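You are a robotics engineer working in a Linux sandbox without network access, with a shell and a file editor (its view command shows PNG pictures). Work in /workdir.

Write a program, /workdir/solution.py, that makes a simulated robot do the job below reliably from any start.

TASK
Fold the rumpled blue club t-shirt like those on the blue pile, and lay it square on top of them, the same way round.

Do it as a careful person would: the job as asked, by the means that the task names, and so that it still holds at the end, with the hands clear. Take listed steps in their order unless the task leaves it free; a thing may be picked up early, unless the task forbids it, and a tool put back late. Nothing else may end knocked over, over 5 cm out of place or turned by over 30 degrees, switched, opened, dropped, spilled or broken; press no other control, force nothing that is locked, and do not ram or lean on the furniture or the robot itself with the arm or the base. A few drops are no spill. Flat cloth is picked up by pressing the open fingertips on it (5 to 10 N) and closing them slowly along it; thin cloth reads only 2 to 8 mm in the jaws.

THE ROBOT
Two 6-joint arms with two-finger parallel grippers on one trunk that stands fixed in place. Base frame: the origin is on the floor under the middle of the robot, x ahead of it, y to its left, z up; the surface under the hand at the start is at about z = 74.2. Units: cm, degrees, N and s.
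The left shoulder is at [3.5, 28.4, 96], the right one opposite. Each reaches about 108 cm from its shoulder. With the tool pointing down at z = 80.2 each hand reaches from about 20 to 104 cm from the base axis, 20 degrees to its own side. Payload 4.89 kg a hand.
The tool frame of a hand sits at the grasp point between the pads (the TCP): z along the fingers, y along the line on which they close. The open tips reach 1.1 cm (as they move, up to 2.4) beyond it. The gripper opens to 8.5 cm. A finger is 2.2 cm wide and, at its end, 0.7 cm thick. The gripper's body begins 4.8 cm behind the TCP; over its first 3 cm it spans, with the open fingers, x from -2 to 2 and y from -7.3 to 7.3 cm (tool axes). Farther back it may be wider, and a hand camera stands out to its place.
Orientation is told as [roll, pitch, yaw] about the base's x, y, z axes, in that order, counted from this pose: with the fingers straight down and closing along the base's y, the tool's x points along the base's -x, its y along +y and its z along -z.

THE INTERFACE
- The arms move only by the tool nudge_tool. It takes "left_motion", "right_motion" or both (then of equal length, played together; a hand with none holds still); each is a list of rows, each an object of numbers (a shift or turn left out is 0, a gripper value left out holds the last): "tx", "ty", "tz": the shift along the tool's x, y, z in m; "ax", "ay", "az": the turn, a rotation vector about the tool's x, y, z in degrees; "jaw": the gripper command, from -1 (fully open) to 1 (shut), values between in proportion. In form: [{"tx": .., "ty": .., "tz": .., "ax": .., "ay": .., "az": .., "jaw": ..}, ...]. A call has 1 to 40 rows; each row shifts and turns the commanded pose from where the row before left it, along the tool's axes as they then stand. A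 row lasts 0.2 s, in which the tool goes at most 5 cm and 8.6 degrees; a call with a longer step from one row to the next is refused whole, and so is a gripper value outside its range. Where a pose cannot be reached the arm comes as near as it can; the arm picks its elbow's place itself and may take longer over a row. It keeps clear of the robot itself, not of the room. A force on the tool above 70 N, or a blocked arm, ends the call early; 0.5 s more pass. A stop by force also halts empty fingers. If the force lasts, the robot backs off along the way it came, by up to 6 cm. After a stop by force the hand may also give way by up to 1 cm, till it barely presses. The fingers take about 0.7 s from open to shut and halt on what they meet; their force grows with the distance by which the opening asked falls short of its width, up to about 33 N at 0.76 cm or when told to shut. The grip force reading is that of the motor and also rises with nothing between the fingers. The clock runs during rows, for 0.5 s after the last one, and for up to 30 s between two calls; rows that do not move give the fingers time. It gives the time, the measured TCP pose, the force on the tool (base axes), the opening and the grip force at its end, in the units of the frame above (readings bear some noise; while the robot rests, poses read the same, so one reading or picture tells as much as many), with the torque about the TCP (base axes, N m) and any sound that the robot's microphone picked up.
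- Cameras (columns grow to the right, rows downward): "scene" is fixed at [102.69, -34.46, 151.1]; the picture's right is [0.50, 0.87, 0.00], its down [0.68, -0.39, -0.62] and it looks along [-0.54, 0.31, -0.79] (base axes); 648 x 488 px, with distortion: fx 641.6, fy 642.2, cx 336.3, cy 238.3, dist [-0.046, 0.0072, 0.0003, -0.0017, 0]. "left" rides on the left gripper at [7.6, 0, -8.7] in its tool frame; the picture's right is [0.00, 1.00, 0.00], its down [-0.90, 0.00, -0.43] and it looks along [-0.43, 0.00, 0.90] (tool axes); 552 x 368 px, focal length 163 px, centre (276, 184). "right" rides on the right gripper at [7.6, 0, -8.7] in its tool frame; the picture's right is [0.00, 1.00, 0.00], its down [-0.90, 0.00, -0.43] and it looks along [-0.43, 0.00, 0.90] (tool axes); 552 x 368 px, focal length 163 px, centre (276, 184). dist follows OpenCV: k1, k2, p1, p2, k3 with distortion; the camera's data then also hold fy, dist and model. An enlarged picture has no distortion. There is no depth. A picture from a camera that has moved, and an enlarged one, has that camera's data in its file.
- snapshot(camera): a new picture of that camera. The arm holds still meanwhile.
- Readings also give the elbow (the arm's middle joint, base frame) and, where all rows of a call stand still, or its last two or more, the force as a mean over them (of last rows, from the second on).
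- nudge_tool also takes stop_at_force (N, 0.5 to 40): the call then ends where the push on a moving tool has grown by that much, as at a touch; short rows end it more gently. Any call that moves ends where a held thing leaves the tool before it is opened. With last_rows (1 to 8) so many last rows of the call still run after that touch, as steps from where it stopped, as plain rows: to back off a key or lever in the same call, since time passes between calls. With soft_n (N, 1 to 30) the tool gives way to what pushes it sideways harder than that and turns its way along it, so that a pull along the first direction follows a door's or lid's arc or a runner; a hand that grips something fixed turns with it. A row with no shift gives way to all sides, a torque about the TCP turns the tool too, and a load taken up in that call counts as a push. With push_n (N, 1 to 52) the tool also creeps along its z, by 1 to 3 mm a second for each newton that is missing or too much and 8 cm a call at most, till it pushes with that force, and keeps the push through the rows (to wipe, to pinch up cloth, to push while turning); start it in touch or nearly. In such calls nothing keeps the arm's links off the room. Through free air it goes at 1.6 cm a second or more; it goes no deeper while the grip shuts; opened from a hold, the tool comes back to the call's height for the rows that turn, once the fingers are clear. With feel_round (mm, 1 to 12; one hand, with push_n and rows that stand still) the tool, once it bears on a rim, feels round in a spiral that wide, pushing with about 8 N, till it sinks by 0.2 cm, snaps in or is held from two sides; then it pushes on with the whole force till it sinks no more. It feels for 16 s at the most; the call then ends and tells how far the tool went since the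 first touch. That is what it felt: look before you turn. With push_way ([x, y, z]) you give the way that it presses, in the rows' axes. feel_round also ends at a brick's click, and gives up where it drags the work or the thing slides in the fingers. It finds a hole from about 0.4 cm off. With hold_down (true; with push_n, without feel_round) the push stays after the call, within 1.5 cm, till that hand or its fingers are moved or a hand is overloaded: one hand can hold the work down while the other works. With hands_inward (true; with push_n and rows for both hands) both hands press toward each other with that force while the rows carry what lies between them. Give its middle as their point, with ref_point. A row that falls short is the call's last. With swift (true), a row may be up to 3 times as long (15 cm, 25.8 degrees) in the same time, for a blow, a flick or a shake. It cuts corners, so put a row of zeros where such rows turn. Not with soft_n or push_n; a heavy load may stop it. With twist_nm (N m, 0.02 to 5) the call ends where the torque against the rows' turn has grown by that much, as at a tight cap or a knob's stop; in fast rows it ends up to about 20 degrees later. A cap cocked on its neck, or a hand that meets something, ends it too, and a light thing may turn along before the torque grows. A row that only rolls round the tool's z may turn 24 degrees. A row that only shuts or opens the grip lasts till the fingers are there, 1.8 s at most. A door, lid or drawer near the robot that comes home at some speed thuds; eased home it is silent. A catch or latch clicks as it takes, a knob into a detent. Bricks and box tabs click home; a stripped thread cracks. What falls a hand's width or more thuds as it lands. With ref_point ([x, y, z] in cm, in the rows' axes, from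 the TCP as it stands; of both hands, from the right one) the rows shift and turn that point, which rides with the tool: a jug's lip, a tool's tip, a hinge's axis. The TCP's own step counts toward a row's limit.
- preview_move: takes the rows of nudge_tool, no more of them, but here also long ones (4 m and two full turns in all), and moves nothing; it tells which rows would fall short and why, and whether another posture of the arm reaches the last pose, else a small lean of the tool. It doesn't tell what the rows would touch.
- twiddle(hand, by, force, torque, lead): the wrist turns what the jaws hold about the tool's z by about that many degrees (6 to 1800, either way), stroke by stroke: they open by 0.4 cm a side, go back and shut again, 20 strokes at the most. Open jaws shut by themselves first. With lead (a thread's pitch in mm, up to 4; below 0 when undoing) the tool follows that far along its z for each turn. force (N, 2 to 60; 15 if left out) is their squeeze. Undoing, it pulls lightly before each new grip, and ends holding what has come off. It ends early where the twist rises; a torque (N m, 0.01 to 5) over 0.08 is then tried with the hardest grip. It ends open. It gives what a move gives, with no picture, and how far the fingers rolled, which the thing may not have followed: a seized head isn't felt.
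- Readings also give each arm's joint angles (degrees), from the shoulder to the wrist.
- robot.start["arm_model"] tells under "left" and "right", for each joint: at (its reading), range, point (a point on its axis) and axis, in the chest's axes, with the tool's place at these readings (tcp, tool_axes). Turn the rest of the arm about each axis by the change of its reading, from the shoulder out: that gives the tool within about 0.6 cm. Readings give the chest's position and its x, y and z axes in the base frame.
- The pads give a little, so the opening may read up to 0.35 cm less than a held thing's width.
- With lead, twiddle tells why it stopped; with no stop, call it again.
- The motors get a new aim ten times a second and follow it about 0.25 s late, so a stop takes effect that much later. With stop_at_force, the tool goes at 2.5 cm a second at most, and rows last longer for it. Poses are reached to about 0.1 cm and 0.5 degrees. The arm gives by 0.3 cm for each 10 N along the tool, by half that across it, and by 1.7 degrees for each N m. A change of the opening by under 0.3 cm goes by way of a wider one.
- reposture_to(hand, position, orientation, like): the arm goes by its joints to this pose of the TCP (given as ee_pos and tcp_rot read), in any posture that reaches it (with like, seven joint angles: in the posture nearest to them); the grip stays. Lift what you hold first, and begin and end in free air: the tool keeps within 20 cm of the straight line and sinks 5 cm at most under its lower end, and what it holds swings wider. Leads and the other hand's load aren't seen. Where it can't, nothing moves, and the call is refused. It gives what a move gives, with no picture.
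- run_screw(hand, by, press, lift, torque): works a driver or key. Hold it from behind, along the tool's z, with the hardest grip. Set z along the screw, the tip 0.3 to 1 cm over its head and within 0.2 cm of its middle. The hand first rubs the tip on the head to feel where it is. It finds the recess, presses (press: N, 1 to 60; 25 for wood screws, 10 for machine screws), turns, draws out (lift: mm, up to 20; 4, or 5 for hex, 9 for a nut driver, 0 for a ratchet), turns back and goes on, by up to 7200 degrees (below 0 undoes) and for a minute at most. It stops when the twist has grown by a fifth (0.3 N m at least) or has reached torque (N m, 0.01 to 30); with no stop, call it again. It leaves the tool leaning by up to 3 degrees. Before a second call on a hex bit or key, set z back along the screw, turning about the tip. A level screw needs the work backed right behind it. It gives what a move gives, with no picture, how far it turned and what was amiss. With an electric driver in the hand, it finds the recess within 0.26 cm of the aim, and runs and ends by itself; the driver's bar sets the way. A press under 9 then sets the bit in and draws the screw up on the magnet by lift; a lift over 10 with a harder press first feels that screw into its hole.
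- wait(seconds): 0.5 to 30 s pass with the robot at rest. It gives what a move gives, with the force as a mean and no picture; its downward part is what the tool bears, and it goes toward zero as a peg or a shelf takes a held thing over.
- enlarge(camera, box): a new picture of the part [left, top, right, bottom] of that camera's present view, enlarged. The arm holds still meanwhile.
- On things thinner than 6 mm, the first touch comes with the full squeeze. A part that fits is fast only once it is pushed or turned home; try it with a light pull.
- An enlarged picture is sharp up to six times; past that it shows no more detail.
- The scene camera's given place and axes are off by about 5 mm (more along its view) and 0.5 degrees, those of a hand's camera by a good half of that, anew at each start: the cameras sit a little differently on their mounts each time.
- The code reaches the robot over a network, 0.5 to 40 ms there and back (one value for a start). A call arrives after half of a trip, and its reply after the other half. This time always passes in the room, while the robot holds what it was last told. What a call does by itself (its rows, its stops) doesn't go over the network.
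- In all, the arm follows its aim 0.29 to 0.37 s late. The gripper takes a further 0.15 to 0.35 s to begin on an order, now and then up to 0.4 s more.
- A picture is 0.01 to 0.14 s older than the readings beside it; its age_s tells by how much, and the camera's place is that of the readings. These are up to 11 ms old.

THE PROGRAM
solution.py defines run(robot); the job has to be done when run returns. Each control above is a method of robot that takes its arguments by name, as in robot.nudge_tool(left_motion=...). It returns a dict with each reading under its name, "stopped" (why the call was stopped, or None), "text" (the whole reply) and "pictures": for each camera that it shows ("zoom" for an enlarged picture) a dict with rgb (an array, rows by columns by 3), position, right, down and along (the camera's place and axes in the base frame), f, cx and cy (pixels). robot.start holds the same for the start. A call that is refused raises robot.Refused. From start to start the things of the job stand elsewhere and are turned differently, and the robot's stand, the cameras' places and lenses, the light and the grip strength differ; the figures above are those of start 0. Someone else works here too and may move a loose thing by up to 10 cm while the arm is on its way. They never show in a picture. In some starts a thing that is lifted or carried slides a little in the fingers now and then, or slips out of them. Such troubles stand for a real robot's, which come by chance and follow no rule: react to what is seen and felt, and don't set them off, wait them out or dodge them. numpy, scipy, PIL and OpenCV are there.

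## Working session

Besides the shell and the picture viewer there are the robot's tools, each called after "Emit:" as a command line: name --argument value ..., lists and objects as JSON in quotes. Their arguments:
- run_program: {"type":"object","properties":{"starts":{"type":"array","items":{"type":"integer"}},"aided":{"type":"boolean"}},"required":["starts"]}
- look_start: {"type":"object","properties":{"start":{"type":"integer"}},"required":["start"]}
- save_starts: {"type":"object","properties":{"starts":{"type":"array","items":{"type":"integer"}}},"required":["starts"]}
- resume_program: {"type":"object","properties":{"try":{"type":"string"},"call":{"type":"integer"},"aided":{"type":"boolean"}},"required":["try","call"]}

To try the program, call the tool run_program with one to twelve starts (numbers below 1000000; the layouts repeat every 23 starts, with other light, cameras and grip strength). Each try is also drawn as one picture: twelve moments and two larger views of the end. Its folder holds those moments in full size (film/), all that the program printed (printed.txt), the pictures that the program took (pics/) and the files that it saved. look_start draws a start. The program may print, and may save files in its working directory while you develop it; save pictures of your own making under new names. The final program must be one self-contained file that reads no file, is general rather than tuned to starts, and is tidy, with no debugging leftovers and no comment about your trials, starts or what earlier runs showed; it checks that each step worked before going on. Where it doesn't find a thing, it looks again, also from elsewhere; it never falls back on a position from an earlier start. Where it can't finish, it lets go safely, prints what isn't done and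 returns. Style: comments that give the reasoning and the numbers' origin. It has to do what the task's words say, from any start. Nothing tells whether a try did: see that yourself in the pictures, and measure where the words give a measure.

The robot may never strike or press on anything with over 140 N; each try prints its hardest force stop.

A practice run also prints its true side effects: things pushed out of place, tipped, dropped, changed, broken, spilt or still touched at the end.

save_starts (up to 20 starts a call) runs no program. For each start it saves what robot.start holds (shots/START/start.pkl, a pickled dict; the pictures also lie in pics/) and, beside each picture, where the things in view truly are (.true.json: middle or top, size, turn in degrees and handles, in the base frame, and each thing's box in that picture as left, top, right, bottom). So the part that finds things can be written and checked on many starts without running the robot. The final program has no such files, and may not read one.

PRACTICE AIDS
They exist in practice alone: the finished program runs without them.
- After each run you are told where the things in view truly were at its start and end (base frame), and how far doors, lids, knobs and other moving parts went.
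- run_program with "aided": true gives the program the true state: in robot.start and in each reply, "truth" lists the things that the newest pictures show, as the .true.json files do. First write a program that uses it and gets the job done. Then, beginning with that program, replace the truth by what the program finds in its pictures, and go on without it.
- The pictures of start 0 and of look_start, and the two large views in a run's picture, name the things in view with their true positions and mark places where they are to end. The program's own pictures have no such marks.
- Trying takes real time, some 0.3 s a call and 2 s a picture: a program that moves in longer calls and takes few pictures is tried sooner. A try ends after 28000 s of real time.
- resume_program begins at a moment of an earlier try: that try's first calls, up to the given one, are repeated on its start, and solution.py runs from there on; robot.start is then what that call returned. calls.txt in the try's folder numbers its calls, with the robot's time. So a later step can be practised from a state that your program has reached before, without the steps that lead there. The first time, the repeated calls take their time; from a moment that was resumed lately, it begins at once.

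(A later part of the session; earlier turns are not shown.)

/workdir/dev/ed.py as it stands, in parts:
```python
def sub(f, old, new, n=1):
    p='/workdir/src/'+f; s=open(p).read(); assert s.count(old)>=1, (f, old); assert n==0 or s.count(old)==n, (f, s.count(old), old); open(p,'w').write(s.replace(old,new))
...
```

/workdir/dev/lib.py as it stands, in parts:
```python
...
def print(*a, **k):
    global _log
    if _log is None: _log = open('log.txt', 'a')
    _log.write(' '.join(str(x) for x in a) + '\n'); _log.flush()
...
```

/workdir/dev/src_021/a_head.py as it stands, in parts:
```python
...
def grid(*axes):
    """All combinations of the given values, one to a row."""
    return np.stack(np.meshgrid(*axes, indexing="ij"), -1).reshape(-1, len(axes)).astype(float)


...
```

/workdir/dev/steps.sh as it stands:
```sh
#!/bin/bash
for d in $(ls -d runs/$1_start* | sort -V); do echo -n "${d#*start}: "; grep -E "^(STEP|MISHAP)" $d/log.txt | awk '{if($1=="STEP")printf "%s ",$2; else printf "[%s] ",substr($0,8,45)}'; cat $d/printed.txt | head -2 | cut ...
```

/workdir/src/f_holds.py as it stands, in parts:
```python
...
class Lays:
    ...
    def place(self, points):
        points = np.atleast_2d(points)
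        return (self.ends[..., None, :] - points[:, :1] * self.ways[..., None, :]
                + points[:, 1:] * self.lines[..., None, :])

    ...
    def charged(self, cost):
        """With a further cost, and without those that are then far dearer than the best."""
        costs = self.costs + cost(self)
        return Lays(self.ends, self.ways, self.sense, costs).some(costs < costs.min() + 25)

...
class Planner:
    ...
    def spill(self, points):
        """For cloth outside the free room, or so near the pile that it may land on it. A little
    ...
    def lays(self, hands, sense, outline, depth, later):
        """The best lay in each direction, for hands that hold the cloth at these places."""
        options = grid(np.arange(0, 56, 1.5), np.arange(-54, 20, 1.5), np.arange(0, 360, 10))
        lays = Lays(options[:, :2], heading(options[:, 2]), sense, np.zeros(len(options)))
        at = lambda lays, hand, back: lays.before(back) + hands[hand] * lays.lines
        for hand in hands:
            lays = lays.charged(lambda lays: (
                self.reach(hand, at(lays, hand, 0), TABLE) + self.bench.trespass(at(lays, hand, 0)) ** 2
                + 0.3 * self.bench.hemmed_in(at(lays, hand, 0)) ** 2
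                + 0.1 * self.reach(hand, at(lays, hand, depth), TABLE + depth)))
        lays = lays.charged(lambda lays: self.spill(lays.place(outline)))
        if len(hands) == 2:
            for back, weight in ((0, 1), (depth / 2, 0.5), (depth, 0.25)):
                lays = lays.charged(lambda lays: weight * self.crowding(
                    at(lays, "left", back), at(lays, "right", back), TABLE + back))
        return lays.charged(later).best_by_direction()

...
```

```bash
cd /workdir; for s in 2 4 5 22; do echo == $s; grep -av "^   \[\|^view\|^pile\|^span" runs/fake_start$s/log.txt | cut -c1-190 | sed -n '8,42p'; done
```

```text
== 2
STEP ends left [5.5, -3.5, 74.3, -91.2, -0.1, -5.0] right [4.6, -46.5, 74.2, -91.2, -0.0, -0.0]
STATE 9 A927 P0
STATE 9 A927 P0 fold 0.08+0.0 up0
  option flank [[30.2, -11.8], [1.2, -5.1]] own 25.0 lay 27.2 [27.0, -21.0] 10.0 turn 112.9 estimate 15.0 strain inf
  option flank [[30.2, -11.8], [1.2, -5.1]] own 25.0 lay 27.1 [31.5, -18.0] 20.0 turn 122.9 estimate 15.0 strain inf
  option flank [[1.2, -5.1], [30.2, -11.8]] own 25.0 lay 49.6 [4.5, -31.5] -150.0 turn -47.1 estimate 0.8 strain 2.1
STEP flank left [1.5, -5.2, 74.3, -12.9, 4.9, -1.1] right [30.4, -11.8, 74.3, -12.9, 4.9, -1.1]
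STATE 11 A1401 P104 U0.17 x1.1 p0.1 b-1 
STATE 11 A1401 P104 fold 0.06+0.0 up1 U0.17 x1.1 p0.1 b-1 
  option crease [[12.3, -2.8], [38.9, -30.2]] own 0.0 lay 32.1 [25.5, -22.5] 10.0 turn -34.1 estimate 0.4 strain 0.9
STEP crease left [12.6, -3.1, 74.4, -45.9, 7.0, -7.2] right [38.9, -30.2, 74.2, -45.9, 0.0, -0.0]
STATE 13 A1084 P104 U0.06 x0.2 p0.3 b-0 [8.6 8.2] neat
  option tuck [[12.1, -44.1], [6.2, -6.1]] 0.5
STEP tuck left [6.2, -6.5, 74.4, -81.0, 1.6, -9.9] right [12.1, -44.1, 74.2, -81.0, 0.0, -0.0]
STATE 15 A732 P104 U0.06 x0.3 p0.3 b0 [8.7 8. ] [8.4 8.4] neat
  halving [236.2] (np.int64(-20), 1) [31.0]
  option draw [[20.2, -3.5], [8.0, -5.5]] -20 4.5
STEP draw left [20.1, -4.1, 74.8, 84.5, -2.9, -29.9] right [8.4, -5.4, 74.4, 9.5, 9.9, 1.6]
STATE 17 A438 P103 U0.05 x0.2 p0.3 b0 [8.7 8. ] [8.4 8.4] neat
  option stack [[17.3, -3.0], [10.3, -4.2]] 27.4
  option stack [[17.8, -2.9], [9.8, -4.3]] 21.5
  option stack [[18.3, -2.9], [9.3, -4.4]] 18.0
  option stack [[18.9, -2.8], [8.7, -4.5]] 15.0
STEP stack left [18.2, -3.4, 74.6, -50.5, 12.7, -15.4] right [10.5, -4.2, 74.8, 9.5, 34.5, 5.8]
SQUARE turn 2.7 shift 1.0 print 0.2 off 0.2 overhang 0.0 area 423.6
== 4
STATE 9 A882 P0
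STATE 9 A882 P0 fold 0.07+0.0 up0
  option flank [[36.3, -30.6], [17.6, -3.3]] own 25.0 lay 41.2 [25.5, -21.0] 10.0 turn 155.5 estimate 15.0 strain inf
  option flank [[17.6, -3.3], [36.3, -30.6]] own 25.0 lay 71.3 [4.5, -31.5] -150.0 turn -4.5 estimate 1.5 strain 5.3
  option flank [[36.3, -30.6], [17.6, -3.3]] own 25.0 lay 43.7 [30.0, -18.0] 20.0 turn 165.5 estimate 15.0 strain inf
  option flank [[17.6, -3.3], [36.3, -30.6]] own 25.0 lay 73.8 [3.0, -30.0] -160.0 turn -14.5 estimate 1.5 strain 6.2
STEP flank left [17.6, -4.0, 74.7, 94.5, 2.0, -24.9] right [36.3, -30.6, 74.2, -55.5, 0.0, -0.0]
STATE 11 A1399 P104 U0.20 x1.1 p0.0 b-1 
STATE 11 A1399 P104 fold 0.07+0.0 up1 U0.20 x1.1 p0.0 b-1 
  option crease [[26.8, -41.8], [0.6, -13.4]] own 0.0 lay 22.4 [19.5, -25.5] 0.0 turn 137.3 estimate 15.0 strain inf
  option crease [[12.3, -2.7], [38.8, -30.2]] own 0.0 lay 45.8 [22.5, -22.5] 10.0 turn -34.0 estimate 0.8 strain 2.4
STEP crease left [12.6, -3.1, 74.5, -46.0, 10.4, -10.8] right [38.8, -30.2, 74.2, -46.0, 0.0, -0.0]
STATE 13 A1032 P104 U0.06 x0.2 p0.2 b-0 [8.7 7.8] neat
  option tuck [[9.0, -43.9], [3.3, -5.9]] 1.3
STEP tuck left [3.2, -6.4, 74.5, -96.4, -1.7, -14.9] right [9.0, -43.9, 74.2, -81.4, 0.0, -0.0]
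STATE 15 A738 P103 U0.07 x0.2 p0.3 b0 [8.8 7.7] [8.5 8.8] neat
  halving [249.6] (np.int64(-20), 1) [38.7]
  option draw [[17.2, -3.3], [5.0, -5.3]] -20 3.7
STEP draw left [17.5, -3.9, 74.6, -65.5, 8.3, -18.2] right [5.4, -5.2, 74.4, 24.5, 9.1, 4.1]
STATE 17 A433 P104 U0.04 x0.1 p0.3 b0 [8.8 7.7] [8.5 8.8] neat
  option stack [[14.3, -2.9], [7.1, -4.1]] 36.9
  option stack [[14.8, -2.8], [6.7, -4.1]] 31.4
  option stack [[15.3, -2.7], [6.2, -4.2]] 25.9
  option stack [[15.9, -2.6], [5.6, -4.3]] 28.7
STEP stack left [15.8, -3.1, 74.6, -215.7, 16.2, -11.7] right [6.6, -3.7, 74.8, 54.3, 20.4, 28.4]
SQUARE turn 3.5 shift 1.1 print 0.4 off 0.2 overhang 0.1 area 430.4
== 5
STATE 10 A952 P0 D1.64 x7.0 p0.7 b-54 
STATE 10 A952 P0 fold 0.07+0.0 up1
  option flank [[23.7, -5.2], [12.5, -32.9]] own 41.0 lay 10.8 [28.5, -19.5] 10.0 turn 31.9 estimate 0.0 strain 0.3
STEP flank left [23.7, -5.2, 74.2, -111.9, -0.0, -0.0] right [12.5, -32.9, 74.2, -111.9, -0.0, -0.0]
STATE 12 A1031 P103 U1.34 x2.3 p5.1 b44 
STATE 12 A1031 P103 fold 0.06+0.0 up1
  option flank [[-0.6, -18.5], [20.5, -1.5]] own 25.0 lay 16.2 [28.5, -16.5] 30.0 turn -98.9 estimate 15.0 strain 9.8
STEP flank left [0.0, -18.8, 74.8, -21.1, 32.6, -12.6] right [20.4, -0.9, 74.6, 98.9, -3.1, 19.8]
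STATE 14 A1258 P104 U1.10 x4.7 p0.2 b-2 
STATE 14 A1258 P104 fold 0.06+0.0 up1 U1.10 x4.7 p0.2 b-2 
  option crease [[-0.7, -21.4], [23.8, -44.5]] own 0.0 lay 7.8 [15.0, -1.5] 130.0 turn -96.8 estimate 9.3 strain 10.5
STEP crease left [-0.2, -21.7, 74.5, -28.2, 13.2, -7.1] right [24.4, -44.8, 74.9, -28.2, 35.2, -18.9]
STATE 16 A973 P11
STATE 16 A973 P11 fold 1.30+0.0 up0
  option flank [[15.7, -29.5], [45.2, -15.1]] own 25.0 lay 10.8 [28.5, -18.0] 20.0 turn -96.1 estimate 15.0 strain inf
  option flank [[15.7, -29.5], [45.2, -15.1]] own 25.0 lay 11.5 [27.0, -16.5] 30.0 turn -86.1 estimate 15.0 strain inf
  option flank [[45.2, -15.1], [15.7, -29.5]] own 28.0 lay 26.3 [34.5, -33.0] -30.0 turn 33.9 estimate 2.1 strain 8.8
  option flank [[45.2, -15.1], [15.7, -29.5]] own 25.0 lay 30.4 [0.0, -21.0] 170.0 turn 53.9 estimate 2.1 strain 11.7
  option flank [[45.2, -15.1], [15.7, -29.5]] own 28.0 lay 27.5 [34.5, -30.0] -20.0 turn 43.9 estimate 2.1 strain 8.8
  option flank [[45.2, -15.1], [15.7, -29.5]] own 25.0 lay 32.3 [0.0, -24.0] 180.0 turn 63.9 estimate 2.1 strain 12.3
STEP flank left [45.9, -15.2, 74.9, -3.9, 39.9, -2.7] right [15.7, -29.5, 74.2, -153.9, -0.0, -0.0]
STATE 18 A1433 P104 U0.21 x1.2 p0.2 b-1 
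STATE 18 A1433 P104 fold 0.08+0.0 up1 U0.21 x1.2 p0.2 b-1 
  option crease [[15.9, -3.7], [5.2, -40.5]] own 0.0 lay 7.8 [15.0, -1.5] 130.0 turn -33.7 estimate 0.0 strain 1.2
STEP crease left [15.9, -3.7, 74.2, -106.3, -0.0, -0.0] right [5.2, -40.5, 74.2, 73.7, 0.0, 0.0]
STATE 20 A967 P11
STATE 20 A967 P11 fold 1.31+0.0 up0
  option flank [[13.8, -31.2], [43.4, -16.3]] own 25.0 lay 10.8 [28.5, -18.0] 20.0 turn -96.8 estimate 15.0 strain inf
  option flank [[13.8, -31.2], [43.4, -16.3]] own 25.0 lay 11.5 [27.0, -16.5] 30.0 turn -86.8 estimate 15.0 strain inf
  option flank [[43.4, -16.3], [13.8, -31.2]] own 28.0 lay 26.3 [34.5, -33.0] -30.0 turn 33.2 estimate 2.1 strain 5.3
  option flank [[43.4, -16.3], [13.8, -31.2]] own 25.0 lay 30.4 [0.0, -21.0] 170.0 turn 53.2 estimate 2.1 strain 8.3
  option flank [[43.4, -16.3], [13.8, -31.2]] own 28.0 lay 27.5 [34.5, -30.0] -20.0 turn 43.2 estimate 2.1 strain 5.4
STEP flank left [44.0, -16.5, 74.7, -18.2, 23.7, -7.8] right [13.8, -31.2, 74.2, -153.2, -0.0, -0.0]
STATE 22 A1431 P105 U0.24 x1.4 p0.2 b-1 
STATE 22 A1431 P105 fold 0.08+0.0 up1 U0.24 x1.4 p0.2 b-1 
== 22
STATE 9 A957 P12 D1.71 x5.6 p7.4 b2 
STATE 9 A957 P12 fold 0.07+0.1 up1 D1.71 x5.6 p7.4 b2 
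  option flank [[2.0, -1.8], [31.6, -13.3]] own 25.0 lay 57.7 [27.0, -18.0] 10.0 turn -58.7 estimate 0.2 strain 6.0
  option flank [[2.0, -1.8], [31.6, -13.3]] own 25.0 lay 62.1 [33.0, -15.0] 20.0 turn -48.7 estimate 0.2 strain 4.0
STEP flank left [1.8, -1.9, 74.3, 38.7, -3.9, -3.1] right [31.8, -13.4, 74.3, -21.3, 4.7, -1.8]
STATE 11 A1104 P104 U0.23 x0.9 p-0.0 b11 
STATE 11 A1104 P104 fold 0.49+0.0 up1 U0.23 x0.9 p-0.0 b11 
  option crease [[16.3, -2.5], [14.6, -38.9]] own 0.0 lay 45.6 [22.5, -22.5] 10.0 turn 12.6 estimate 1.6 strain 6.3
  option crease [[16.3, -2.5], [14.6, -38.9]] own 0.0 lay 47.2 [28.5, -21.0] 20.0 turn 22.6 estimate 1.6 strain 8.0
STEP crease left [16.4, -3.1, 74.6, -77.6, 4.3, -19.5] right [14.6, -38.9, 74.2, -92.6, -0.0, -0.0]
STATE 13 A913 P105 U0.06 x0.2 p0.1 b0 [7.8 5.1]
STATE 13 A913 P105 fold 0.05+0.0 up1 U0.06 x0.2 p0.1 b0 [7.8 5.1]
  option flank [[-0.5, -36.1], [-0.7, -1.4]] own 25.0 lay 41.4 [24.0, -21.0] 10.0 turn 189.7 estimate 15.0 strain inf
  option flank [[-0.5, -36.1], [-0.7, -1.4]] own 25.0 lay 43.8 [30.0, -18.0] 20.0 turn 199.7 estimate 15.0 strain inf
  option flank [[-0.7, -1.4], [-0.5, -36.1]] own 25.0 lay 71.9 [4.5, -31.5] -150.0 turn 29.7 estimate 13.4 strain 9.2
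STEP flank left [-0.9, -1.4, 74.3, -179.7, -5.0, -0.0] right [-0.3, -36.0, 74.3, -164.7, 4.8, 1.3]
STATE 15 A1321 P104 U1.11 x6.8 p0.2 b-0 
STATE 15 A1321 P104 fold 0.08+0.0 up1 U1.11 x6.8 p0.2 b-0 
  option crease [[13.2, -4.9], [35.4, -35.8]] own 0.0 lay 45.6 [22.5, -22.5] 10.0 turn -25.6 estimate 1.4 strain 2.7
STEP crease left [13.6, -5.4, 74.6, -54.4, 11.6, -16.3] right [35.4, -35.8, 74.2, -54.4, 0.0, -0.0]
STATE 17 A1038 P104 U0.06 x0.3 p0.2 b-0 [8.8 8.4] neat
  option tuck [[9.0, -43.9], [3.0, -5.9]] 1.3
STEP tuck left [3.0, -6.5, 74.5, -96.1, -1.6, -14.9] right [9.0, -43.9, 74.2, -81.1, 0.0, -0.0]
STATE 19 A743 P103 U0.07 x0.2 p0.3 b-0 [8.9 8.1] [8.5 8.5] neat
  halving [250.6] (np.int64(-20), 1) [38.8]
  option draw [[17.1, -3.2], [4.9, -5.3]] -20 3.5
STEP draw left [17.4, -3.8, 74.6, -65.5, 8.3, -18.2] right [5.3, -5.2, 74.4, 9.5, 9.9, 1.6]
STATE 21 A436 P103 U0.06 x0.2 p0.3 b-0 [8.9 8.1] [8.5 8.5] neat
  option stack [[14.2, -2.8], [6.9, -4.0]] 36.7
  option stack [[14.7, -2.7], [6.5, -4.1]] 30.8
  option stack [[15.2, -2.6], [6.0, -4.2]] 25.8
  option stack [[15.8, -2.5], [5.4, -4.3]] 22.9
STEP stack left [15.1, -3.2, 74.6, -50.5, 12.7, -15.4] right [6.9, -3.5, 74.8, 54.5, 20.3, 28.5]
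SQUARE turn 4.4 shift 1.2 print 0.5 off 0.3 overhang 1.4 area 434.8
```

```bash
cd /workdir; python3 - <<'E'
import sys; sys.path.insert(0,'dev')
from ed import *
sub('f_holds.py','''        lays = lays.charged(lambda lays: self.spill(lays.place(outline)))
        if len(hands) == 2:
''','''        if len(hands) == 2:     # the fold between them, which the release brushes 1.5 cm on
            outline = np.vstack([outline, grid([-1.5], np.linspace(*hands.values(), 11)[1:-1])])
        lays = lays.charged(lambda lays: self.spill(lays.place(outline)))
        if len(hands) == 2:
''')
E
python3 dev/build.py; cp dev/t_plan.py /tmp/tp.py; (python3 dev/t_plan.py 0 7 13 2 4 6 > /tmp/a.txt & python3 dev/t_plan.py 1 5 9 14 19 > /tmp/b.txt; wait); cat /tmp/a.txt /tmp/b.txt
```

```text
2002 lines
0 crease 1,1 5.6@[2, -26]>180 1,-1 8.9@[33, -22]>20 -1,1 6.6@[22, -28]>-10 -1,-1 3.3@[18, -30]>-110 21.3s
  up 1,1 6.0@[9, -36]>-150 1,-1 4.1@[36, -21]>10 -1,1 6.1@[36, -24]>10 -1,-1 5.0@[3, -33]>-160 22.0s
  down 1,1 17.4@[36, -24]>10 1,-1 16.5@[12, -39]>-120 -1,1 17.0@[9, -36]>-150 -1,-1 15.5@[33, -21]>10 22.6s
  ends 1 0.7@[28, -27]>-10 -1 3.8@[6, -28]>-170 left 2.9@[45, 9]>40 right 0.0@[14, -52]>-90 23.3s
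7 crease 1,1 5.6@[14, -27]>180 1,-1 4.3@[34, -20]>20 -1,1 5.6@[39, -28]>0 -1,-1 3.1@[10, -32]>-150 23.8s
  up 1,1 5.7@[9, -33]>-160 1,-1 5.7@[38, -30]>10 -1,1 7.7@[40, -34]>0 -1,-1 6.9@[4, -34]>-170 24.7s
  down 1,1 18.1@[39, -30]>10 1,-1 19.5@[20, -34]>-100 -1,1 16.2@[9, -32]>-160 -1,-1 19.1@[38, -30]>10 25.8s
  ends 1 0.0@[39, -26]>0 -1 0.5@[6, -28]>-170 left 0.4@[42, 12]>60 right 0.0@[12, -52]>-90 27.0s
13 crease 1,1 1.9@[21, -4]>90 1,-1 2.1@[30, -21]>30 -1,1 1.5@[21, -32]>-90 -1,-1 1.4@[21, -42]>-90 45.6s
  up 1,1 2.4@[2, -33]>-170 1,-1 2.2@[32, -18]>30 -1,1 2.3@[30, -38]>-40 -1,-1 1.7@[18, -45]>-100 47.2s
  down 1,1 12.5@[39, -27]>0 1,-1 11.9@[12, -40]>-120 -1,1 12.4@[9, -38]>-150 -1,-1 11.9@[26, -9]>70 49.0s
  ends 1 0.0@[38, -27]>-10 -1 0.0@[6, -28]>-170 left 0.0@[9, -51]>-90 right 0.0@[33, -52]>-90 50.5s
2 crease 1,1 27.6@[6, -26]>-170 1,-1 31.1@[21, -22]>10 -1,1 16.7@[20, -26]>0 -1,-1 38.1@[6, -26]>-170 12.4s
  up 1,1 32.5@[4, -33]>-150 1,-1 37.2@[28, -20]>10 -1,1 25.4@[27, -21]>10 -1,-1 46.2@[4, -33]>-150 12.7s
  down 1,1 53.6@[27, -21]>10 1,-1 73.6@[4, -33]>-150 -1,1 53.1@[10, -30]>-150 -1,-1 54.5@[36, -15]>20 12.9s
  ends 1 7.5@[28, -27]>10 -1 4.8@[9, -28]>-160 left 35.5@[46, 15]>40 right 0.4@[6, -3]>100 13.3s
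4 crease 1,1 32.0@[2, -22]>180 1,-1 45.5@[27, -21]>20 -1,1 21.9@[20, -26]>0 -1,-1 49.1@[14, -24]>-160 8.0s
  up 1,1 46.5@[10, -28]>-150 1,-1 57.3@[27, -18]>10 -1,1 38.7@[24, -21]>10 -1,-1 70.3@[4, -32]>-150 8.2s
  down 1,1 75.4@[24, -21]>10 1,-1 102.2@[4, -21]>-170 -1,1 69.8@[9, -28]>-150 -1,-1 82.7@[36, -15]>20 8.4s
  ends 1 9.1@[32, -26]>10 -1 5.8@[9, -28]>-160 left 45.2@[45, 15]>40 right 0.7@[6, -3]>100 8.9s
6 crease 1,1 20.9@[6, -26]>-170 1,-1 28.3@[32, -20]>30 -1,1 17.3@[21, -26]>0 -1,-1 28.6@[14, -26]>-160 13.2s
  up 1,1 27.8@[8, -34]>-140 1,-1 34.1@[30, -21]>10 -1,1 25.9@[32, -21]>10 -1,-1 39.0@[8, -33]>-140 13.4s
  down 1,1 48.6@[30, -21]>10 1,-1 62.1@[8, -34]>-140 -1,1 46.9@[10, -30]>-150 -1,-1 51.2@[36, -16]>20 13.7s
  ends 1 6.8@[28, -26]>0 -1 4.2@[9, -28]>-160 left 25.6@[48, 14]>40 right 0.1@[9, -3]>90 14.3s
1 crease 1,1 5.5@[12, -16]>140 1,-1 3.9@[27, -20]>30 -1,1 3.5@[21, -26]>-90 -1,-1 5.6@[2, -26]>-170 24.7s
  up 1,1 9.5@[0, -26]>180 1,-1 4.6@[30, -20]>20 -1,1 4.6@[30, -33]>-20 -1,-1 7.9@[0, -20]>170 25.4s
  down 1,1 16.2@[36, -33]>-20 1,-1 20.4@[2, -21]>180 -1,1 22.6@[2, -26]>180 -1,-1 16.3@[36, -18]>20 26.3s
  ends 1 0.6@[32, -30]>-20 -1 5.0@[0, -26]>180 left 1.2@[46, 8]>40 right 0.1@[45, 6]>50 27.0s
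5 crease 1,1 11.3@[10, -15]>140 1,-1 7.3@[26, -20]>20 -1,1 6.3@[21, -26]>-90 -1,-1 13.1@[0, -21]>180 25.2s
  up 1,1 30.5@[0, -21]>170 1,-1 10.4@[28, -20]>10 -1,1 9.3@[26, -36]>-40 -1,-1 27.4@[0, -18]>170 26.0s
  down 1,1 26.0@[34, -34]>-30 1,-1 40.4@[10, -36]>-120 -1,1 51.8@[2, -22]>180 -1,-1 27.5@[27, -33]>-60 26.7s
  ends 1 1.8@[28, -30]>-20 -1 16.5@[0, -24]>180 left 0.6@[48, 16]>50 right 0.2@[39, 4]>50 27.3s
9 crease 1,1 20.9@[12, -12]>130 1,-1 10.1@[22, -24]>0 -1,1 11.9@[20, -24]>-90 -1,-1 21.6@[0, -21]>180 33.9s
  up 1,1 82.9@[10, -38]>-120 1,-1 15.3@[26, -20]>10 -1,1 16.8@[24, -36]>-40 -1,-1 58.5@[10, -34]>-120 34.7s
  down 1,1 45.8@[33, -33]>-30 1,-1 63.4@[12, -34]>-110 -1,1 91.0@[10, -39]>-110 -1,-1 36.8@[28, -30]>-60 35.3s
  ends 1 3.2@[27, -28]>-20 -1 27.7@[0, -24]>180 left 0.8@[9, -24]>-140 right 1.0@[39, 6]>50 35.9s
14 crease 1,1 6.0@[12, -15]>140 1,-1 3.8@[24, -21]>20 -1,1 3.3@[21, -26]>-90 -1,-1 5.5@[0, -21]>180 21.3s
  up 1,1 20.1@[0, -21]>170 1,-1 5.8@[28, -21]>10 -1,1 4.8@[27, -38]>-40 -1,-1 17.5@[0, -18]>170 22.0s
  down 1,1 18.1@[36, -32]>-20 1,-1 31.5@[10, -38]>-120 -1,1 37.2@[2, -26]>180 -1,-1 18.5@[27, -36]>-60 22.8s
  ends 1 0.9@[28, -30]>-20 -1 10.8@[0, -26]>180 left 0.1@[51, 10]>40 right 0.2@[39, 4]>50 23.3s
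19 crease 1,1 2.8@[14, -14]>130 1,-1 2.5@[24, -24]>10 -1,1 2.1@[21, -30]>-90 -1,-1 3.3@[0, -24]>180 28.1s
  up 1,1 12.5@[10, -10]>130 1,-1 3.7@[30, -21]>10 -1,1 3.0@[30, -38]>-40 -1,-1 9.9@[8, -14]>140 28.9s
  down 1,1 15.2@[36, -33]>-20 1,-1 27.0@[9, -15]>150 -1,1 29.8@[2, -26]>180 -1,-1 15.5@[27, -36]>-60 29.7s
  ends 1 0.4@[30, -30]>-20 -1 6.8@[0, -26]>180 left 0.1@[52, 10]>40 right 0.2@[32, -4]>60 30.3s
```

```bash
cd /workdir; (python3 dev/fake.py 23 24 25 26 27 28 29 30 32 5 > /tmp/a.txt & python3 dev/fake.py 35 36 37 38 40 42 44 45 48 50 > /tmp/b.txt; wait); cat /tmp/a.txt /tmp/b.txt | cut -c1-170; for s in 23 24 25 26 27 28 29 30 32 5 35 36 37 38 40 42 44 45 48 50; do grep -h "STEP stack" runs/fake_start$s/log.txt; done | python3 -c "
import sys,re,numpy as np
for l in sys.stdin:
    g=np.array([eval(x) for x in re.findall(r'\[.*?\]',l)]); b=np.degrees(np.arctan2(*(g[0,:2]-g[1,:2])[::-1])); print(round((b+90)%360-180),((g[:,3]-b+90)%180-90).round(),np.linalg.norm(g[0,:2]-g[1,:2]).round(1),end=' | ')"
```

```text
23 159s cpu29 gap2 corner ends flank crease tuck stack ['STACK [-1.   2.4] [-0.8 -3.2] True']
24 156s cpu26 gap2 corner ends flank crease tuck stack ['STACK [-0.8  2.8] [-0.8 -3. ] True']
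25 237s cpu18 gap2 corner ends flank crease flank crease tuck draw stack ['DRAW', 'STACK [-0.2  3.8] [-0.6 -3.4] True']
26 155s cpu22 gap2 corner ends flank crease tuck stack ['STACK [-0.8  2.8] [-0.8 -3. ] True']
27 186s cpu11 gap2 corner ends flank crease tuck draw stack ['DRAW', 'STACK [-0.2  5. ] [-1.2 -4.2] True']
28 167s cpu29 gap2 corner ends flank crease tuck stack ['STACK [-0.6  2.2] [-0.8 -3.4] True']
29 184s cpu18 gap2 corner ends flank crease tuck draw stack ['DRAW', 'STACK [-0.2  3.4] [-0.6 -3.6] True']
30 162s cpu26 gap2 corner ends flank crease tuck stack ['STACK [-0.8  3. ] [-0.8 -2.6] True']
32 179s cpu30 gap2 corner ends flank crease tuck draw stack ['DRAW', 'STACK [-0.6  2.2] [-0.6 -3.4] True']
5 198s cpu42 gap2 corner ends flank flank crease tuck stack ['STACK [-0.8  3.2] [-0.6 -3.2] True']
35 156s cpu28 gap2 corner ends flank crease tuck stack ['STACK [-0.6  3. ] [-0.6 -2.4] True']
36 153s cpu43 gap2 corner ends flank crease tuck stack ['STACK [-0.8  3. ] [-0.8 -3. ] True']
37 163s cpu24 gap2 corner ends flank crease tuck stack ['STACK [-0.8  2. ] [-0.8 -3.4] True']
38 178s cpu24 gap2 corner ends flank crease tuck draw stack ['DRAW', 'STACK [-0.8  2.2] [-0.6 -3.2] True']
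40 179s cpu26 gap2 corner ends flank crease tuck draw stack ['DRAW', 'STACK [-0.8  2.2] [-0.8 -3.4] True']
42 162s cpu30 gap2 corner ends flank crease tuck stack ['STACK [-0.8  2.2] [-0.8 -3.2] True']
44 168s cpu40 gap2 corner ends flank crease tuck stack ['STACK [-0.6  2. ] [-0.8 -3.6] True']
45 181s cpu12 gap2 corner ends flank crease tuck draw stack ['DRAW', 'STACK [-0.2  3.6] [-1.2 -4.2] True']
48 183s cpu16 gap2 corner ends flank crease tuck draw stack ['DRAW', 'STACK [-0.2  3.8] [-0.6 -3.4] True']
50 186s cpu14 gap2 corner ends flank crease tuck draw stack ['DRAW', 'STACK [-0.2  5. ] [-1.2 -4.2] True']
91 [-17.  -2.] 5.6 | 0 [0. 0.] 5.8 | -84 [64.  4.] 7.2 | 1 [-0. -0.] 5.7 | -86 [-39.  51.] 9.2 | -72 [17.  2.] 5.6 | -74 [48.  3.] 7.2 | 100 [0. 0.] 5.7 | -91 [1. 1.] 5.4 | 50 [ -1. -16.] 6.2 | 0 [0. 0.] 5.5 | 81 [-1. -1.] 5.8 | -80 [-1. -1.] 5.3 | -90 [-1. -1.] 5.3 | -90 [-1. -1.] 5.5 | -90 [-0. -0.] 5.4 | -72 [17.  2.] 5.6 | -88 [-52.  53.] 7.7 | -85 [64.  4.] 7.2 | -86 [-39.  51.] 9.2 | 
```

Emit:
run_program --starts '[219,220,221,222,223,224,225,226,227,228,229,232]' --aided false

```text
start 219: the program ran to its end; ended at 287 s after 93 calls; force stops 0; side effects: none; picture: runs/022_start219/film.png
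truly, at the start (base frame, cm): blue club t-shirt middle [73.8, 13.6, 76.3]; folded blue t-shirt middle [50.4, -0.9, 77.1], turned -44.0 degrees; folded blue t-shirt middle [50.8, 0.1, 75.0], turned -46.0 degrees; door lever middle [78.5, 73.1, 102.1], turned to -0.0 degrees (shut 0.0, open 40.0)
truly, at the end (base frame, cm): blue club t-shirt middle [49.8, -1.8, 79.4]; door middle [58.1, 93.5, 99.9], turned to 0.0 degrees (shut 0.0, open 100.0); door lever middle [78.5, 73.1, 102.1], turned to -0.0 degrees (shut 0.0, open 40.0)
truly, parts that move: door lever turns from 0 (shut) to 40 (open) degrees: -0 at the start, -0 to -0 on the way, -0 at the end; door turns from 0 (shut) to 100 (open) degrees: 0 at the start, 0 to 0 on the way, 0 at the end

start 220: the program ran to its end; ended at 293 s after 93 calls; force stops 0; side effects: none; picture: runs/022_start220/film.png
truly, at the start (base frame, cm): blue club t-shirt middle [76.8, 14.0, 76.2]; folded blue t-shirt middle [50.0, 18.8, 77.1], turned -89.0 degrees; folded blue t-shirt middle [51.0, 19.2, 75.0], turned -91.0 degrees
truly, at the end (base frame, cm): blue club t-shirt middle [49.2, 19.3, 79.6]

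start 221: the program ran to its end; ended at 242 s after 83 calls; force stops 0; side effects: none; picture: runs/022_start221/film.png
truly, at the start (base frame, cm): blue club t-shirt middle [75.4, 31.8, 76.2]; folded blue t-shirt middle [53.9, 9.7, 77.1], turned -44.0 degrees; folded blue t-shirt middle [54.3, 10.7, 75.0], turned -46.0 degrees
truly, at the end (base frame, cm): blue club t-shirt middle [53.4, 8.8, 79.4]
truly, parts that move: door lever turns from 0 (shut) to 40 (open) degrees: -0 at the start, -0 to -0 on the way, -0 at the end

start 222: the program ran to its end; ended at 2332 s after 771 calls; force stops 0; side effects: none; picture: runs/022_start222/film.png
truly, at the start (base frame, cm): blue club t-shirt middle [87.1, 27.1, 76.2]; folded blue t-shirt middle [61.0, 9.7, 77.1], turned -44.0 degrees; folded blue t-shirt middle [61.4, 10.7, 75.0], turned -46.0 degrees
truly, at the end (base frame, cm): blue club t-shirt middle [60.5, 8.8, 79.6]

start 223: the program ran to its end; ended at 600 s after 202 calls; force stops 0; side effects: none; picture: runs/022_start223/film.png
truly, at the start (base frame, cm): blue club t-shirt middle [70.5, 1.5, 76.2]; folded blue t-shirt middle [40.0, -1.3, 77.1], turned -89.0 degrees; folded blue t-shirt middle [41.0, -0.9, 75.0], turned -91.0 degrees; yellow polishing cloth middle [79.4, -38.7, 75.7]
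truly, at the end (base frame, cm): blue club t-shirt middle [39.0, -1.6, 79.6]

start 224: the program ran to its end; ended at 1049 s after 348 calls; force stops 0; side effects: none; picture: runs/022_start224/film.png
truly, at the start (base frame, cm): blue club t-shirt middle [84.1, 31.4, 76.2]; folded blue t-shirt middle [61.0, 9.7, 77.1], turned -44.0 degrees; folded blue t-shirt middle [61.4, 10.7, 75.0], turned -46.0 degrees
truly, at the end (base frame, cm): blue club t-shirt middle [60.2, 10.8, 79.3]

start 225: the program ran to its end; ended at 276 s after 94 calls; force stops 0; side effects: none; picture: runs/022_start225/film.png
truly, at the start (base frame, cm): blue club t-shirt middle [70.8, -5.1, 76.2]; yellow polishing cloth middle [79.4, -38.6, 75.7]; folded blue t-shirt middle [40.0, -1.3, 77.1], turned -89.0 degrees; folded blue t-shirt middle [41.0, -0.8, 75.0], turned -91.0 degrees; red polishing cloth middle [77.8, -57.9, 76.1]
truly, at the end (base frame, cm): blue club t-shirt middle [39.6, -1.4, 79.7]

start 226: the program ran to its end; ended at 230 s after 83 calls; force stops 0; side effects: none; picture: runs/022_start226/film.png
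truly, at the start (base frame, cm): blue club t-shirt middle [72.8, 36.7, 76.2]; folded blue t-shirt middle [50.4, 13.2, 77.1], turned -44.0 degrees; folded blue t-shirt middle [50.8, 14.2, 75.0], turned -46.0 degrees; door lever middle [78.5, 87.2, 102.1], turned to -0.0 degrees (shut 0.0, open 40.0)
truly, at the end (base frame, cm): blue club t-shirt middle [50.0, 12.6, 79.9]
truly, parts that move: door lever turns from 0 (shut) to 40 (open) degrees: -0 at the start, -0 to -0 on the way, -0 at the end

start 227: the program ran to its end; ended at 292 s after 96 calls; force stops 0; side effects: none; picture: runs/022_start227/film.png
truly, at the start (base frame, cm): blue club t-shirt middle [73.7, 24.3, 76.2]; folded blue t-shirt middle [53.9, 2.6, 77.1], turned -44.0 degrees; folded blue t-shirt middle [54.3, 3.6, 75.0], turned -46.0 degrees
truly, at the end (base frame, cm): blue club t-shirt middle [53.0, 0.9, 79.4]

start 228: the program ran to its end; ended at 266 s after 82 calls; force stops 0; side effects: none; picture: runs/022_start228/film.png
truly, at the start (base frame, cm): blue club t-shirt middle [78.5, 24.8, 76.2]; folded blue t-shirt middle [57.5, 6.2, 77.1], turned -44.0 degrees; folded blue t-shirt middle [57.9, 7.2, 75.0], turned -46.0 degrees; door lever middle [85.6, 80.1, 102.1], turned to -0.0 degrees (shut 0.0, open 40.0)
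truly, at the end (base frame, cm): blue club t-shirt middle [54.3, 5.8, 79.4]
truly, parts that move: door lever turns from 0 (shut) to 40 (open) degrees: -0 at the start, -0 to -0 on the way, -0 at the end

start 229: the program ran to its end; ended at 631 s after 209 calls; force stops 0; side effects: none; picture: runs/022_start229/film.png
truly, at the start (base frame, cm): blue club t-shirt middle [78.6, -36.7, 76.2]; folded blue t-shirt middle [50.0, -31.2, 77.1], turned -89.0 degrees; folded blue t-shirt middle [51.0, -30.8, 75.0], turned -91.0 degrees
truly, at the end (base frame, cm): blue club t-shirt middle [49.9, -29.0, 79.5]

start 232: the program ran to its end; ended at 784 s after 255 calls; force stops 0; side effects: none; picture: runs/022_start232/film.png
truly, at the start (base frame, cm): blue club t-shirt middle [82.6, -22.2, 76.2]; folded blue t-shirt middle [55.0, -26.2, 77.1], turned -89.0 degrees; folded blue t-shirt middle [56.0, -25.8, 75.0], turned -91.0 degrees
truly, at the end (base frame, cm): blue club t-shirt middle [54.3, -25.6, 79.4]; brown mailer right front ear middle [28.2, 74.5, 74.1], turned to -0.0 degrees (shut 90.0, open 0.0); brown mailer right inner wall middle [35.2, 82.2, 74.1], turned to -0.0 degrees (shut 90.0, open 0.0)
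truly, parts that move: brown mailer right front ear turns from 90 (shut) to 0 (open) degrees: -0 at the start, -0 to -0 on the way, -0 at the end; brown mailer right inner wall turns from 90 (shut) to 0 (open) degrees: -0 at the start, -0 to -0 on the way, -0 at the end; brown mailer right wall top turns from 90 (shut) to 0 (open) degrees: -0 at the start, -0 to -0 on the way, -0 at the end
```

```bash
cd /workdir; cp -r src dev/src_022; bash dev/steps.sh 022; cat runs/022_start*/printed.txt; grep -H SQUARE runs/022_start*/log.txt; for s in 222 224; do grep -a "real" runs/022_start$s/log.txt | tail -1 | cut -c1-30; done; python3 dev/pre.py 022 219 220 221 222 223 224 225 226 227 228 229 232
```

```text
219: corner ends flank flank crease tuck stack 
220: corner ends flank flank crease tuck stack 
221: corner ends flank crease tuck stack 
222: corner ends corner ends corner ends corner ends corner ends flank crease crease tuck stack unstack corner ends flank corner ends flank crease crease crease tuck corner ends flank flank flank flank corner ends flank crease flank flank crease tuck crease tuck corner ends flank crease flank flank crease flank corner ends flank crease tuck corner ends flank crease flank flank crease tuck draw stack 
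223: corner ends flank [nothing in the left hand] corner ends [nothing in the right hand] ends flank corner ends flank corner ends flank crease tuck stack 
224: corner ends flank corner ends corner ends flank corner ends corner corner ends flank crease flank flank corner ends flank crease flank flank crease crease crease tuck stack 
225: corner ends flank flank crease tuck stack 
226: corner ends flank crease tuck stack 
227: corner ends flank flank crease tuck stack 
228: corner ends flank crease tuck stack 
229: corner ends flank crease flank crease tuck draw stack unstack corner [fell short] unstack corner ends flank crease tuck draw stack 
232: corner ends flank flank corner ends corner ends flank crease tuck draw stack unstack corner ends flank crease crease tuck draw stack 
runs/022_start219/log.txt:SQUARE turn 1.6 shift 0.3 print 1.1 off 0.4 overhang 2.8 area 435.0
runs/022_start220/log.txt:SQUARE turn 0.9 shift 0.1 print 1.0 off 0.4 overhang 0.0 area 395.7
runs/022_start221/log.txt:SQUARE turn 0.7 shift 0.8 print 1.3 off 0.3 overhang 0.0 area 408.3
runs/022_start222/log.txt:SQUARE turn 1.1 shift 1.0 print 1.5 off 0.5 overhang 4.7 area 407.3
runs/022_start222/log.txt:SQUARE turn 2.3 shift 0.8 print 2.2 off 0.5 overhang 0.0 area 402.5
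runs/022_start223/log.txt:SQUARE turn 0.3 shift 0.9 print 1.2 off 0.5 overhang 0.4 area 390.2
runs/022_start224/log.txt:SQUARE turn 2.2 shift 1.0 print 2.4 off 0.5 overhang 3.9 area 421.6
runs/022_start225/log.txt:SQUARE turn 0.2 shift 0.6 print 1.5 off 0.4 overhang 0.0 area 387.0
runs/022_start226/log.txt:SQUARE turn 0.8 shift 0.2 print 0.5 off 0.6 overhang 0.0 area 372.6
runs/022_start227/log.txt:SQUARE turn 4.8 shift 1.1 print 0.4 off 0.5 overhang 0.6 area 389.6
runs/022_start228/log.txt:SQUARE turn 3.0 shift 0.2 print 0.3 off 0.4 overhang 0.3 area 437.2
runs/022_start229/log.txt:SQUARE turn 4.9 shift 0.6 print 2.4 off 0.7 overhang 7.5 area 422.5
runs/022_start229/log.txt:SQUARE turn 1.4 shift 0.2 print 1.4 off 0.8 overhang 1.5 area 397.1
runs/022_start232/log.txt:SQUARE turn 5.1 shift 1.0 print 0.3 off 0.7 overhang 5.1 area 446.4
runs/022_start232/log.txt:SQUARE turn 0.1 shift 0.3 print 0.5 off 0.5 overhang 0.0 area 411.7
   [2331.8 real  8575] n=12   
   [1049.0 real  4905] n=12   
```

View /workdir/dev/m.png

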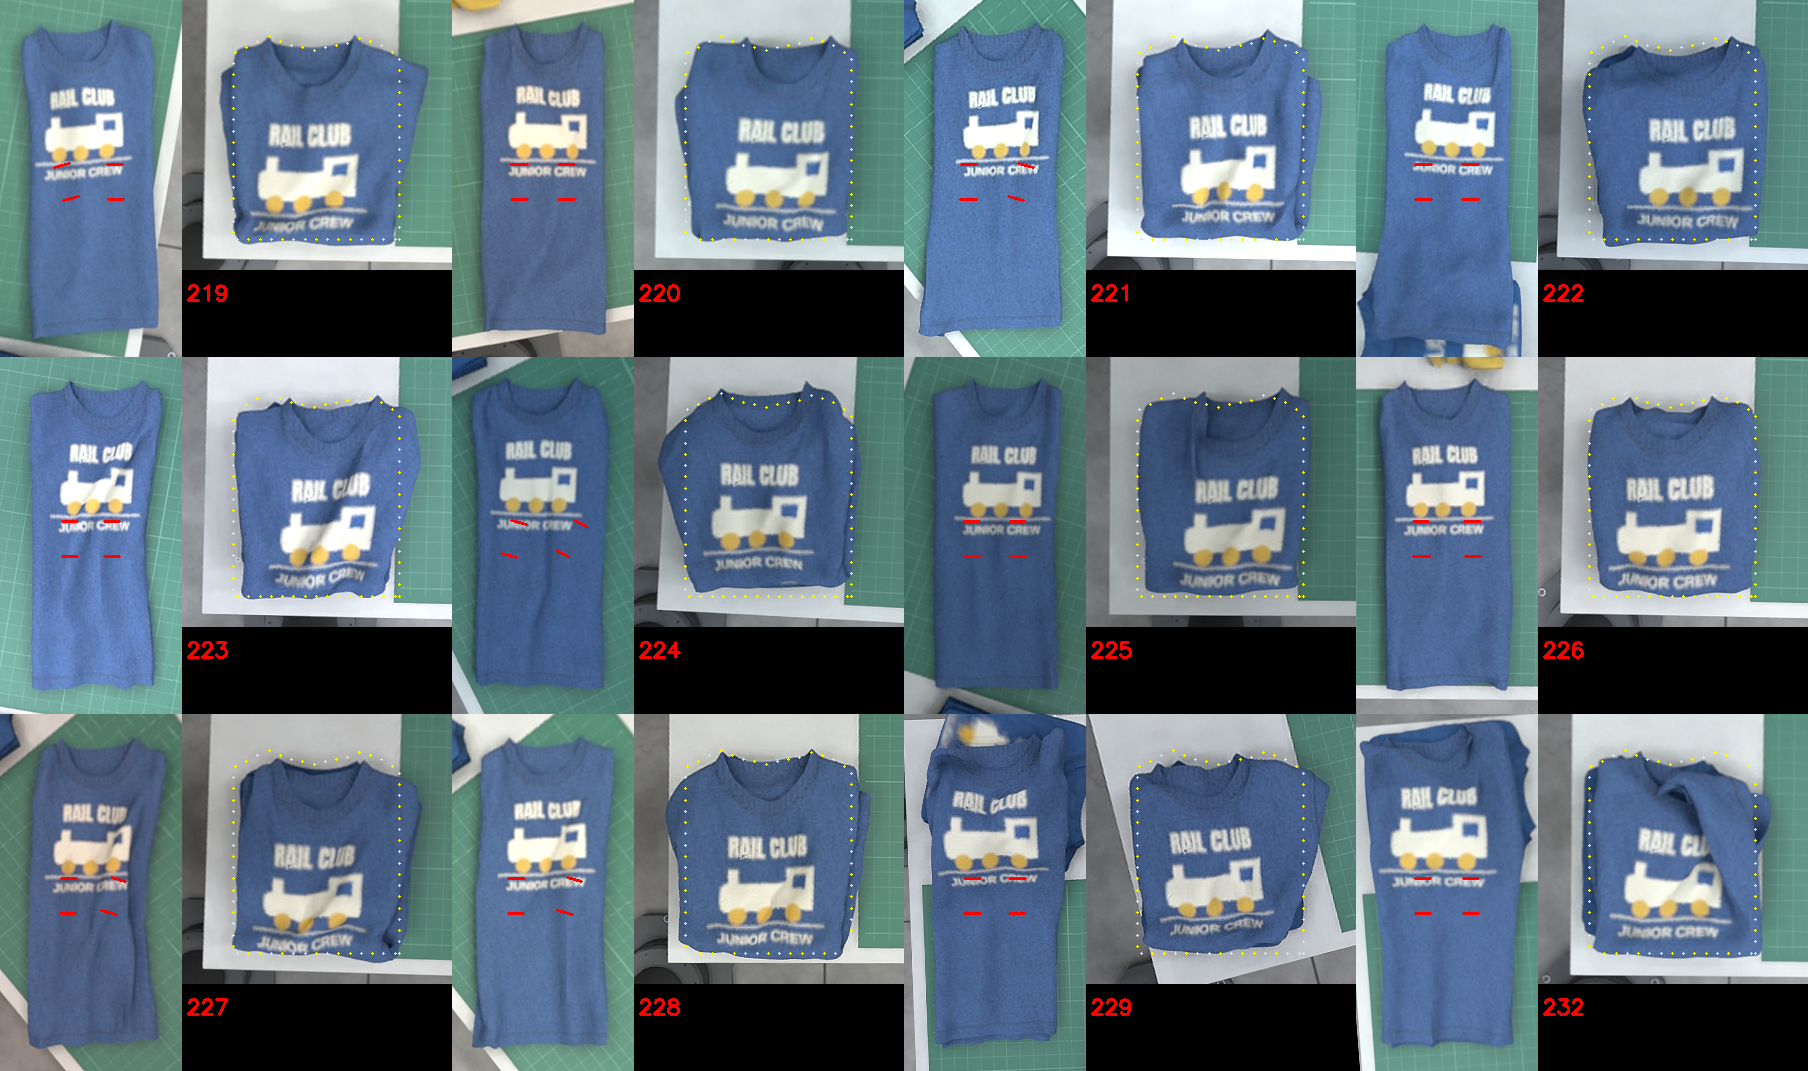

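```bash
cd /workdir; python3 dev/final.py 022 219 220 221 222 223 224 225 226 227 228 229 232; grep -a "^pile\|^STEP\|MISHAP\|SQUARE" runs/022_start229/log.txt | cut -c1-140; grep -a -B8 -A6 "^MISHAP fell" runs/022_start229/log.txt | cut -c1-260; python3 dev/all.py 022 260 7 229 232
```

```text
219 x -11.8 11.1 y -12.3 10.7 widths [17.8 19.4 21.3 22.6] strip collar,hem [18.1 17.2] print [0. 1.] 94
220 x -11.3 11.0 y -9.8 10.4 widths [17.1 18.3 19.4 19.3] strip collar,hem [17.3 17.5] print [ 0.3 -0.9] 98
221 x -11.3 11.9 y -11.2 9.3 widths [18.5 18.9 19.9 20.2] strip collar,hem [17.5 18.9] print [ 1.  -0.9] 86
222 x -11.9 11.1 y -10.5 10.0 widths [17.4 18.7 20.  20.4] strip collar,hem [17.6 17.4] print [ 0.6 -2.1] 95
223 x -11.5 10.9 y -11.5 9.1 widths [16.  17.8 19.6 20.3] strip collar,hem [17.6 16.2] print [ 0.4 -1.1] 85
224 x -10.7 12.2 y -10.2 12.4 widths [18.  19.8 21.6 21.7] strip collar,hem [18.9 17.7] print [2.  1.1] 85
225 x -11.0 11.6 y -9.9 9.2 widths [16.8 17.8 18.9 18.9] strip collar,hem [17.7 17.1] print [ 0.2 -1.5] 96
226 x -11.2 10.6 y -9.7 9.4 widths [16.9 18.1 18.9 18.5] strip collar,hem [18.5 17.5] print [0.3 0.4] 96
227 x -12.2 10.3 y -11.6 9.3 widths [19.  19.  19.7 19.9] strip collar,hem [17.1 17.3] print [-0.3  0.5] 83
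228 x -11.8 11.2 y -11.2 11.5 widths [18.8 20.  21.5 22.4] strip collar,hem [18.4 18.2] print [0.1 0.3] 88
229 x -11.2 10.8 y -12.0 10.2 widths [16.6 18.5 20.6 21.9] strip collar,hem [17.7 16.9] print [1.2 0.8] 85
232 x -11.7 10.9 y -10.8 10.1 widths [19.5 19.6 20.1 20.5] strip collar,hem [17.7 18. ] print [0.5 0.2] 86
pile [13.4, 10.7] -0.9 0.6
pile [13.2, 10.3] 1.3 0.5
STEP corner right [51.6, 12.1, 74.2, -15.0, 0.0, -0.0]
pile [13.2, 10.5] 1.9 0.5
STEP ends left [8.0, -3.9, 74.4, -75.5, 2.5, -9.7] right [18.6, -44.9, 74.2, -75.5, 0.0, -0.0]
pile [13.1, 10.1] 0.9 0.6
STEP flank left [19.2, -2.0, 74.6, -71.6, 6.3, -19.0] right [27.6, -27.4, 74.2, -71.6, 0.0, -0.0]
pile [13.3, 10.4] 1.0 0.4
STEP crease left [8.1, -5.9, 74.5, -68.8, 5.4, -14.0] right [21.1, -39.7, 74.2, -68.8, 0.0, -0.0]
pile [13.2, 10.4] 0.6 0.5
STEP flank left [-0.8, -12.5, 74.8, 66.5, -11.9, -27.5] right [2.8, -40.6, 74.2, -83.5, 0.0, -0.0]
pile [13.3, 10.0] 2.4 0.6
STEP crease left [14.7, -2.6, 74.5, -61.2, 7.2, -13.1] right [31.5, -33.2, 74.2, -61.2, 0.0, -0.0]
pile [13.2, 10.1] 1.6 0.5
STEP tuck left [2.5, -2.9, 74.4, -86.9, 0.5, -10.0] right [4.4, -39.4, 74.2, -86.9, 0.0, -0.0]
pile [13.2, 10.0] 2.7 0.6
pile [13.2, 10.2] 1.8 0.3
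STEP draw left [15.8, -2.0, 74.6, -102.9, -4.5, -19.5] right [3.7, -1.6, 74.3, 47.1, 3.4, 3.7]
STEP stack left [4.8, -4.0, 74.7, 2.3, 25.0, 1.0] right [11.9, -3.7, 74.8, 2.3, -30.0, -1.2]
SQUARE turn 4.9 shift 0.6 print 2.4 off 0.7 overhang 7.5 area 422.5
STEP unstack
STEP corner right [5.9, 2.8, 78.2, 45.0, 0.0, 0.0]
MISHAP fell short
pile [13.1, 12.3] -12.5 0.7
STEP unstack
STEP corner right [21.2, 6.0, 78.5, -75.0, 3.9, -14.5]
pile [13.5, 12.7] -13.5 0.3
pile [13.5, 12.7] -13.5 0.3
STEP ends left [6.2, -0.8, 74.3, -94.1, -0.4, -5.0] right [3.5, -37.6, 74.2, -94.1, -0.0, -0.0]
pile [13.5, 12.5] -14.5 0.4
STEP flank left [29.8, -0.4, 74.8, -209.3, 30.5, -17.1] right [37.5, -29.9, 74.2, -74.3, 0.0, -0.0]
pile [13.5, 12.7] -13.9 0.3
STEP crease left [23.2, -4.3, 74.8, 108.8, 9.7, -28.4] right [33.9, -35.7, 74.2, -71.2, 0.0, -0.0]
pile [13.4, 12.2] -15.5 0.5
STEP tuck left [4.8, -4.1, 74.4, -89.1, 0.2, -10.0] right [5.4, -41.1, 74.2, -89.1, 0.0, -0.0]
pile [13.4, 12.4] -15.1 0.5
pile [13.5, 12.7] -14.3 0.3
STEP draw left [17.8, -4.0, 74.8, 75.5, -7.5, -29.0] right [6.0, -3.5, 74.4, 0.5, 10.0, 0.1]
STEP stack left [7.4, -1.9, 74.7, -1.7, 25.0, -0.7] right [13.8, -2.1, 74.8, -1.7, -35.0, 1.0]
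SQUARE turn 1.4 shift 0.2 print 1.4 off 0.8 overhang 1.5 area 397.1
SQUARE turn 4.9 shift 0.6 print 2.4 off 0.7 overhang 7.5 area 422.5
   [ 345.7 real  2149] n=4    | l [0.9, 97.1, 108.0, 0.1, -0.1, 0.4] err 0.1 F [-0.3, 0.6, 0.0] w3.49 g0.0 | r [19.9, 10.2, 104.8, -0.0, -4.0, 0.1] err 0.1 F [-0.5, -0.2, -1.4] w3.53 g0.1
view 23 eye [13.1, 10.2, 116.3]
STEP unstack
STEP corner right [5.9, 2.8, 78.2, 45.0, 0.0, 0.0]
   [ 348.1 real  2151] n=8    | l [0.8, 97.1, 108.0, -0.0, 0.2, -0.4] err 0.1 F [-0.2, 0.1, -0.2] w3.76 g0.0 | r [5.8, 3.0, 88.1, 45.1, 0.1, 0.2] err 0.3 F [0.7, -0.4, 0.3] w3.86 g0.0
   [ 349.5 real  2169] n=4    | r [5.9, 2.6, 78.9, 44.7, -0.1, -0.4] err 0.2 F [-0.0, 0.4, 0.6] w3.8 g0.1
   [ 361.7 real  2354] n=7 {'push_n': 8.0}   | r [5.8, 2.8, 76.6, 45.2, -0.2, 0.1] err 2.2 F [-1.7, -1.6, 6.8] w0.22 g14.6
MISHAP fell short
   [ 363.8 real  2376] n=4    | r [5.7, 2.7, 84.3, 45.1, -0.1, 0.1] err 0.4 F [-0.3, 0.4, 0.2] w3.51 g0.1
   [ 366.1 real  2378] n=8    | l [1.0, 97.2, 108.0, -0.0, -0.1, 0.3] err 0.1 F [-0.8, 0.1, -0.2] w3.76 g0.1 | r [20.1, 10.2, 103.4, 0.2, -4.0, -0.1] err 0.1 F [0.5, -0.1, 0.2] w3.51 g0.1
view 24 eye [13.3, 10.2, 115.0]
pile [13.1, 12.3] -12.5 0.7
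   [ 367.6 real  2379] n=4    | l [0.9, 97.2, 108.1, -0.0, -0.1, 0.3] err 0.1 F [-0.2, -0.6, -0.3] w3.76 g0.1 | r [20.0, 10.2, 98.7, -0.2, -4.0, 0.4] err 0.1 F [0.3, 0.4, 0.2] w3.51 g0.1
view 25 eye [13.2, 10.1, 110.2]
```

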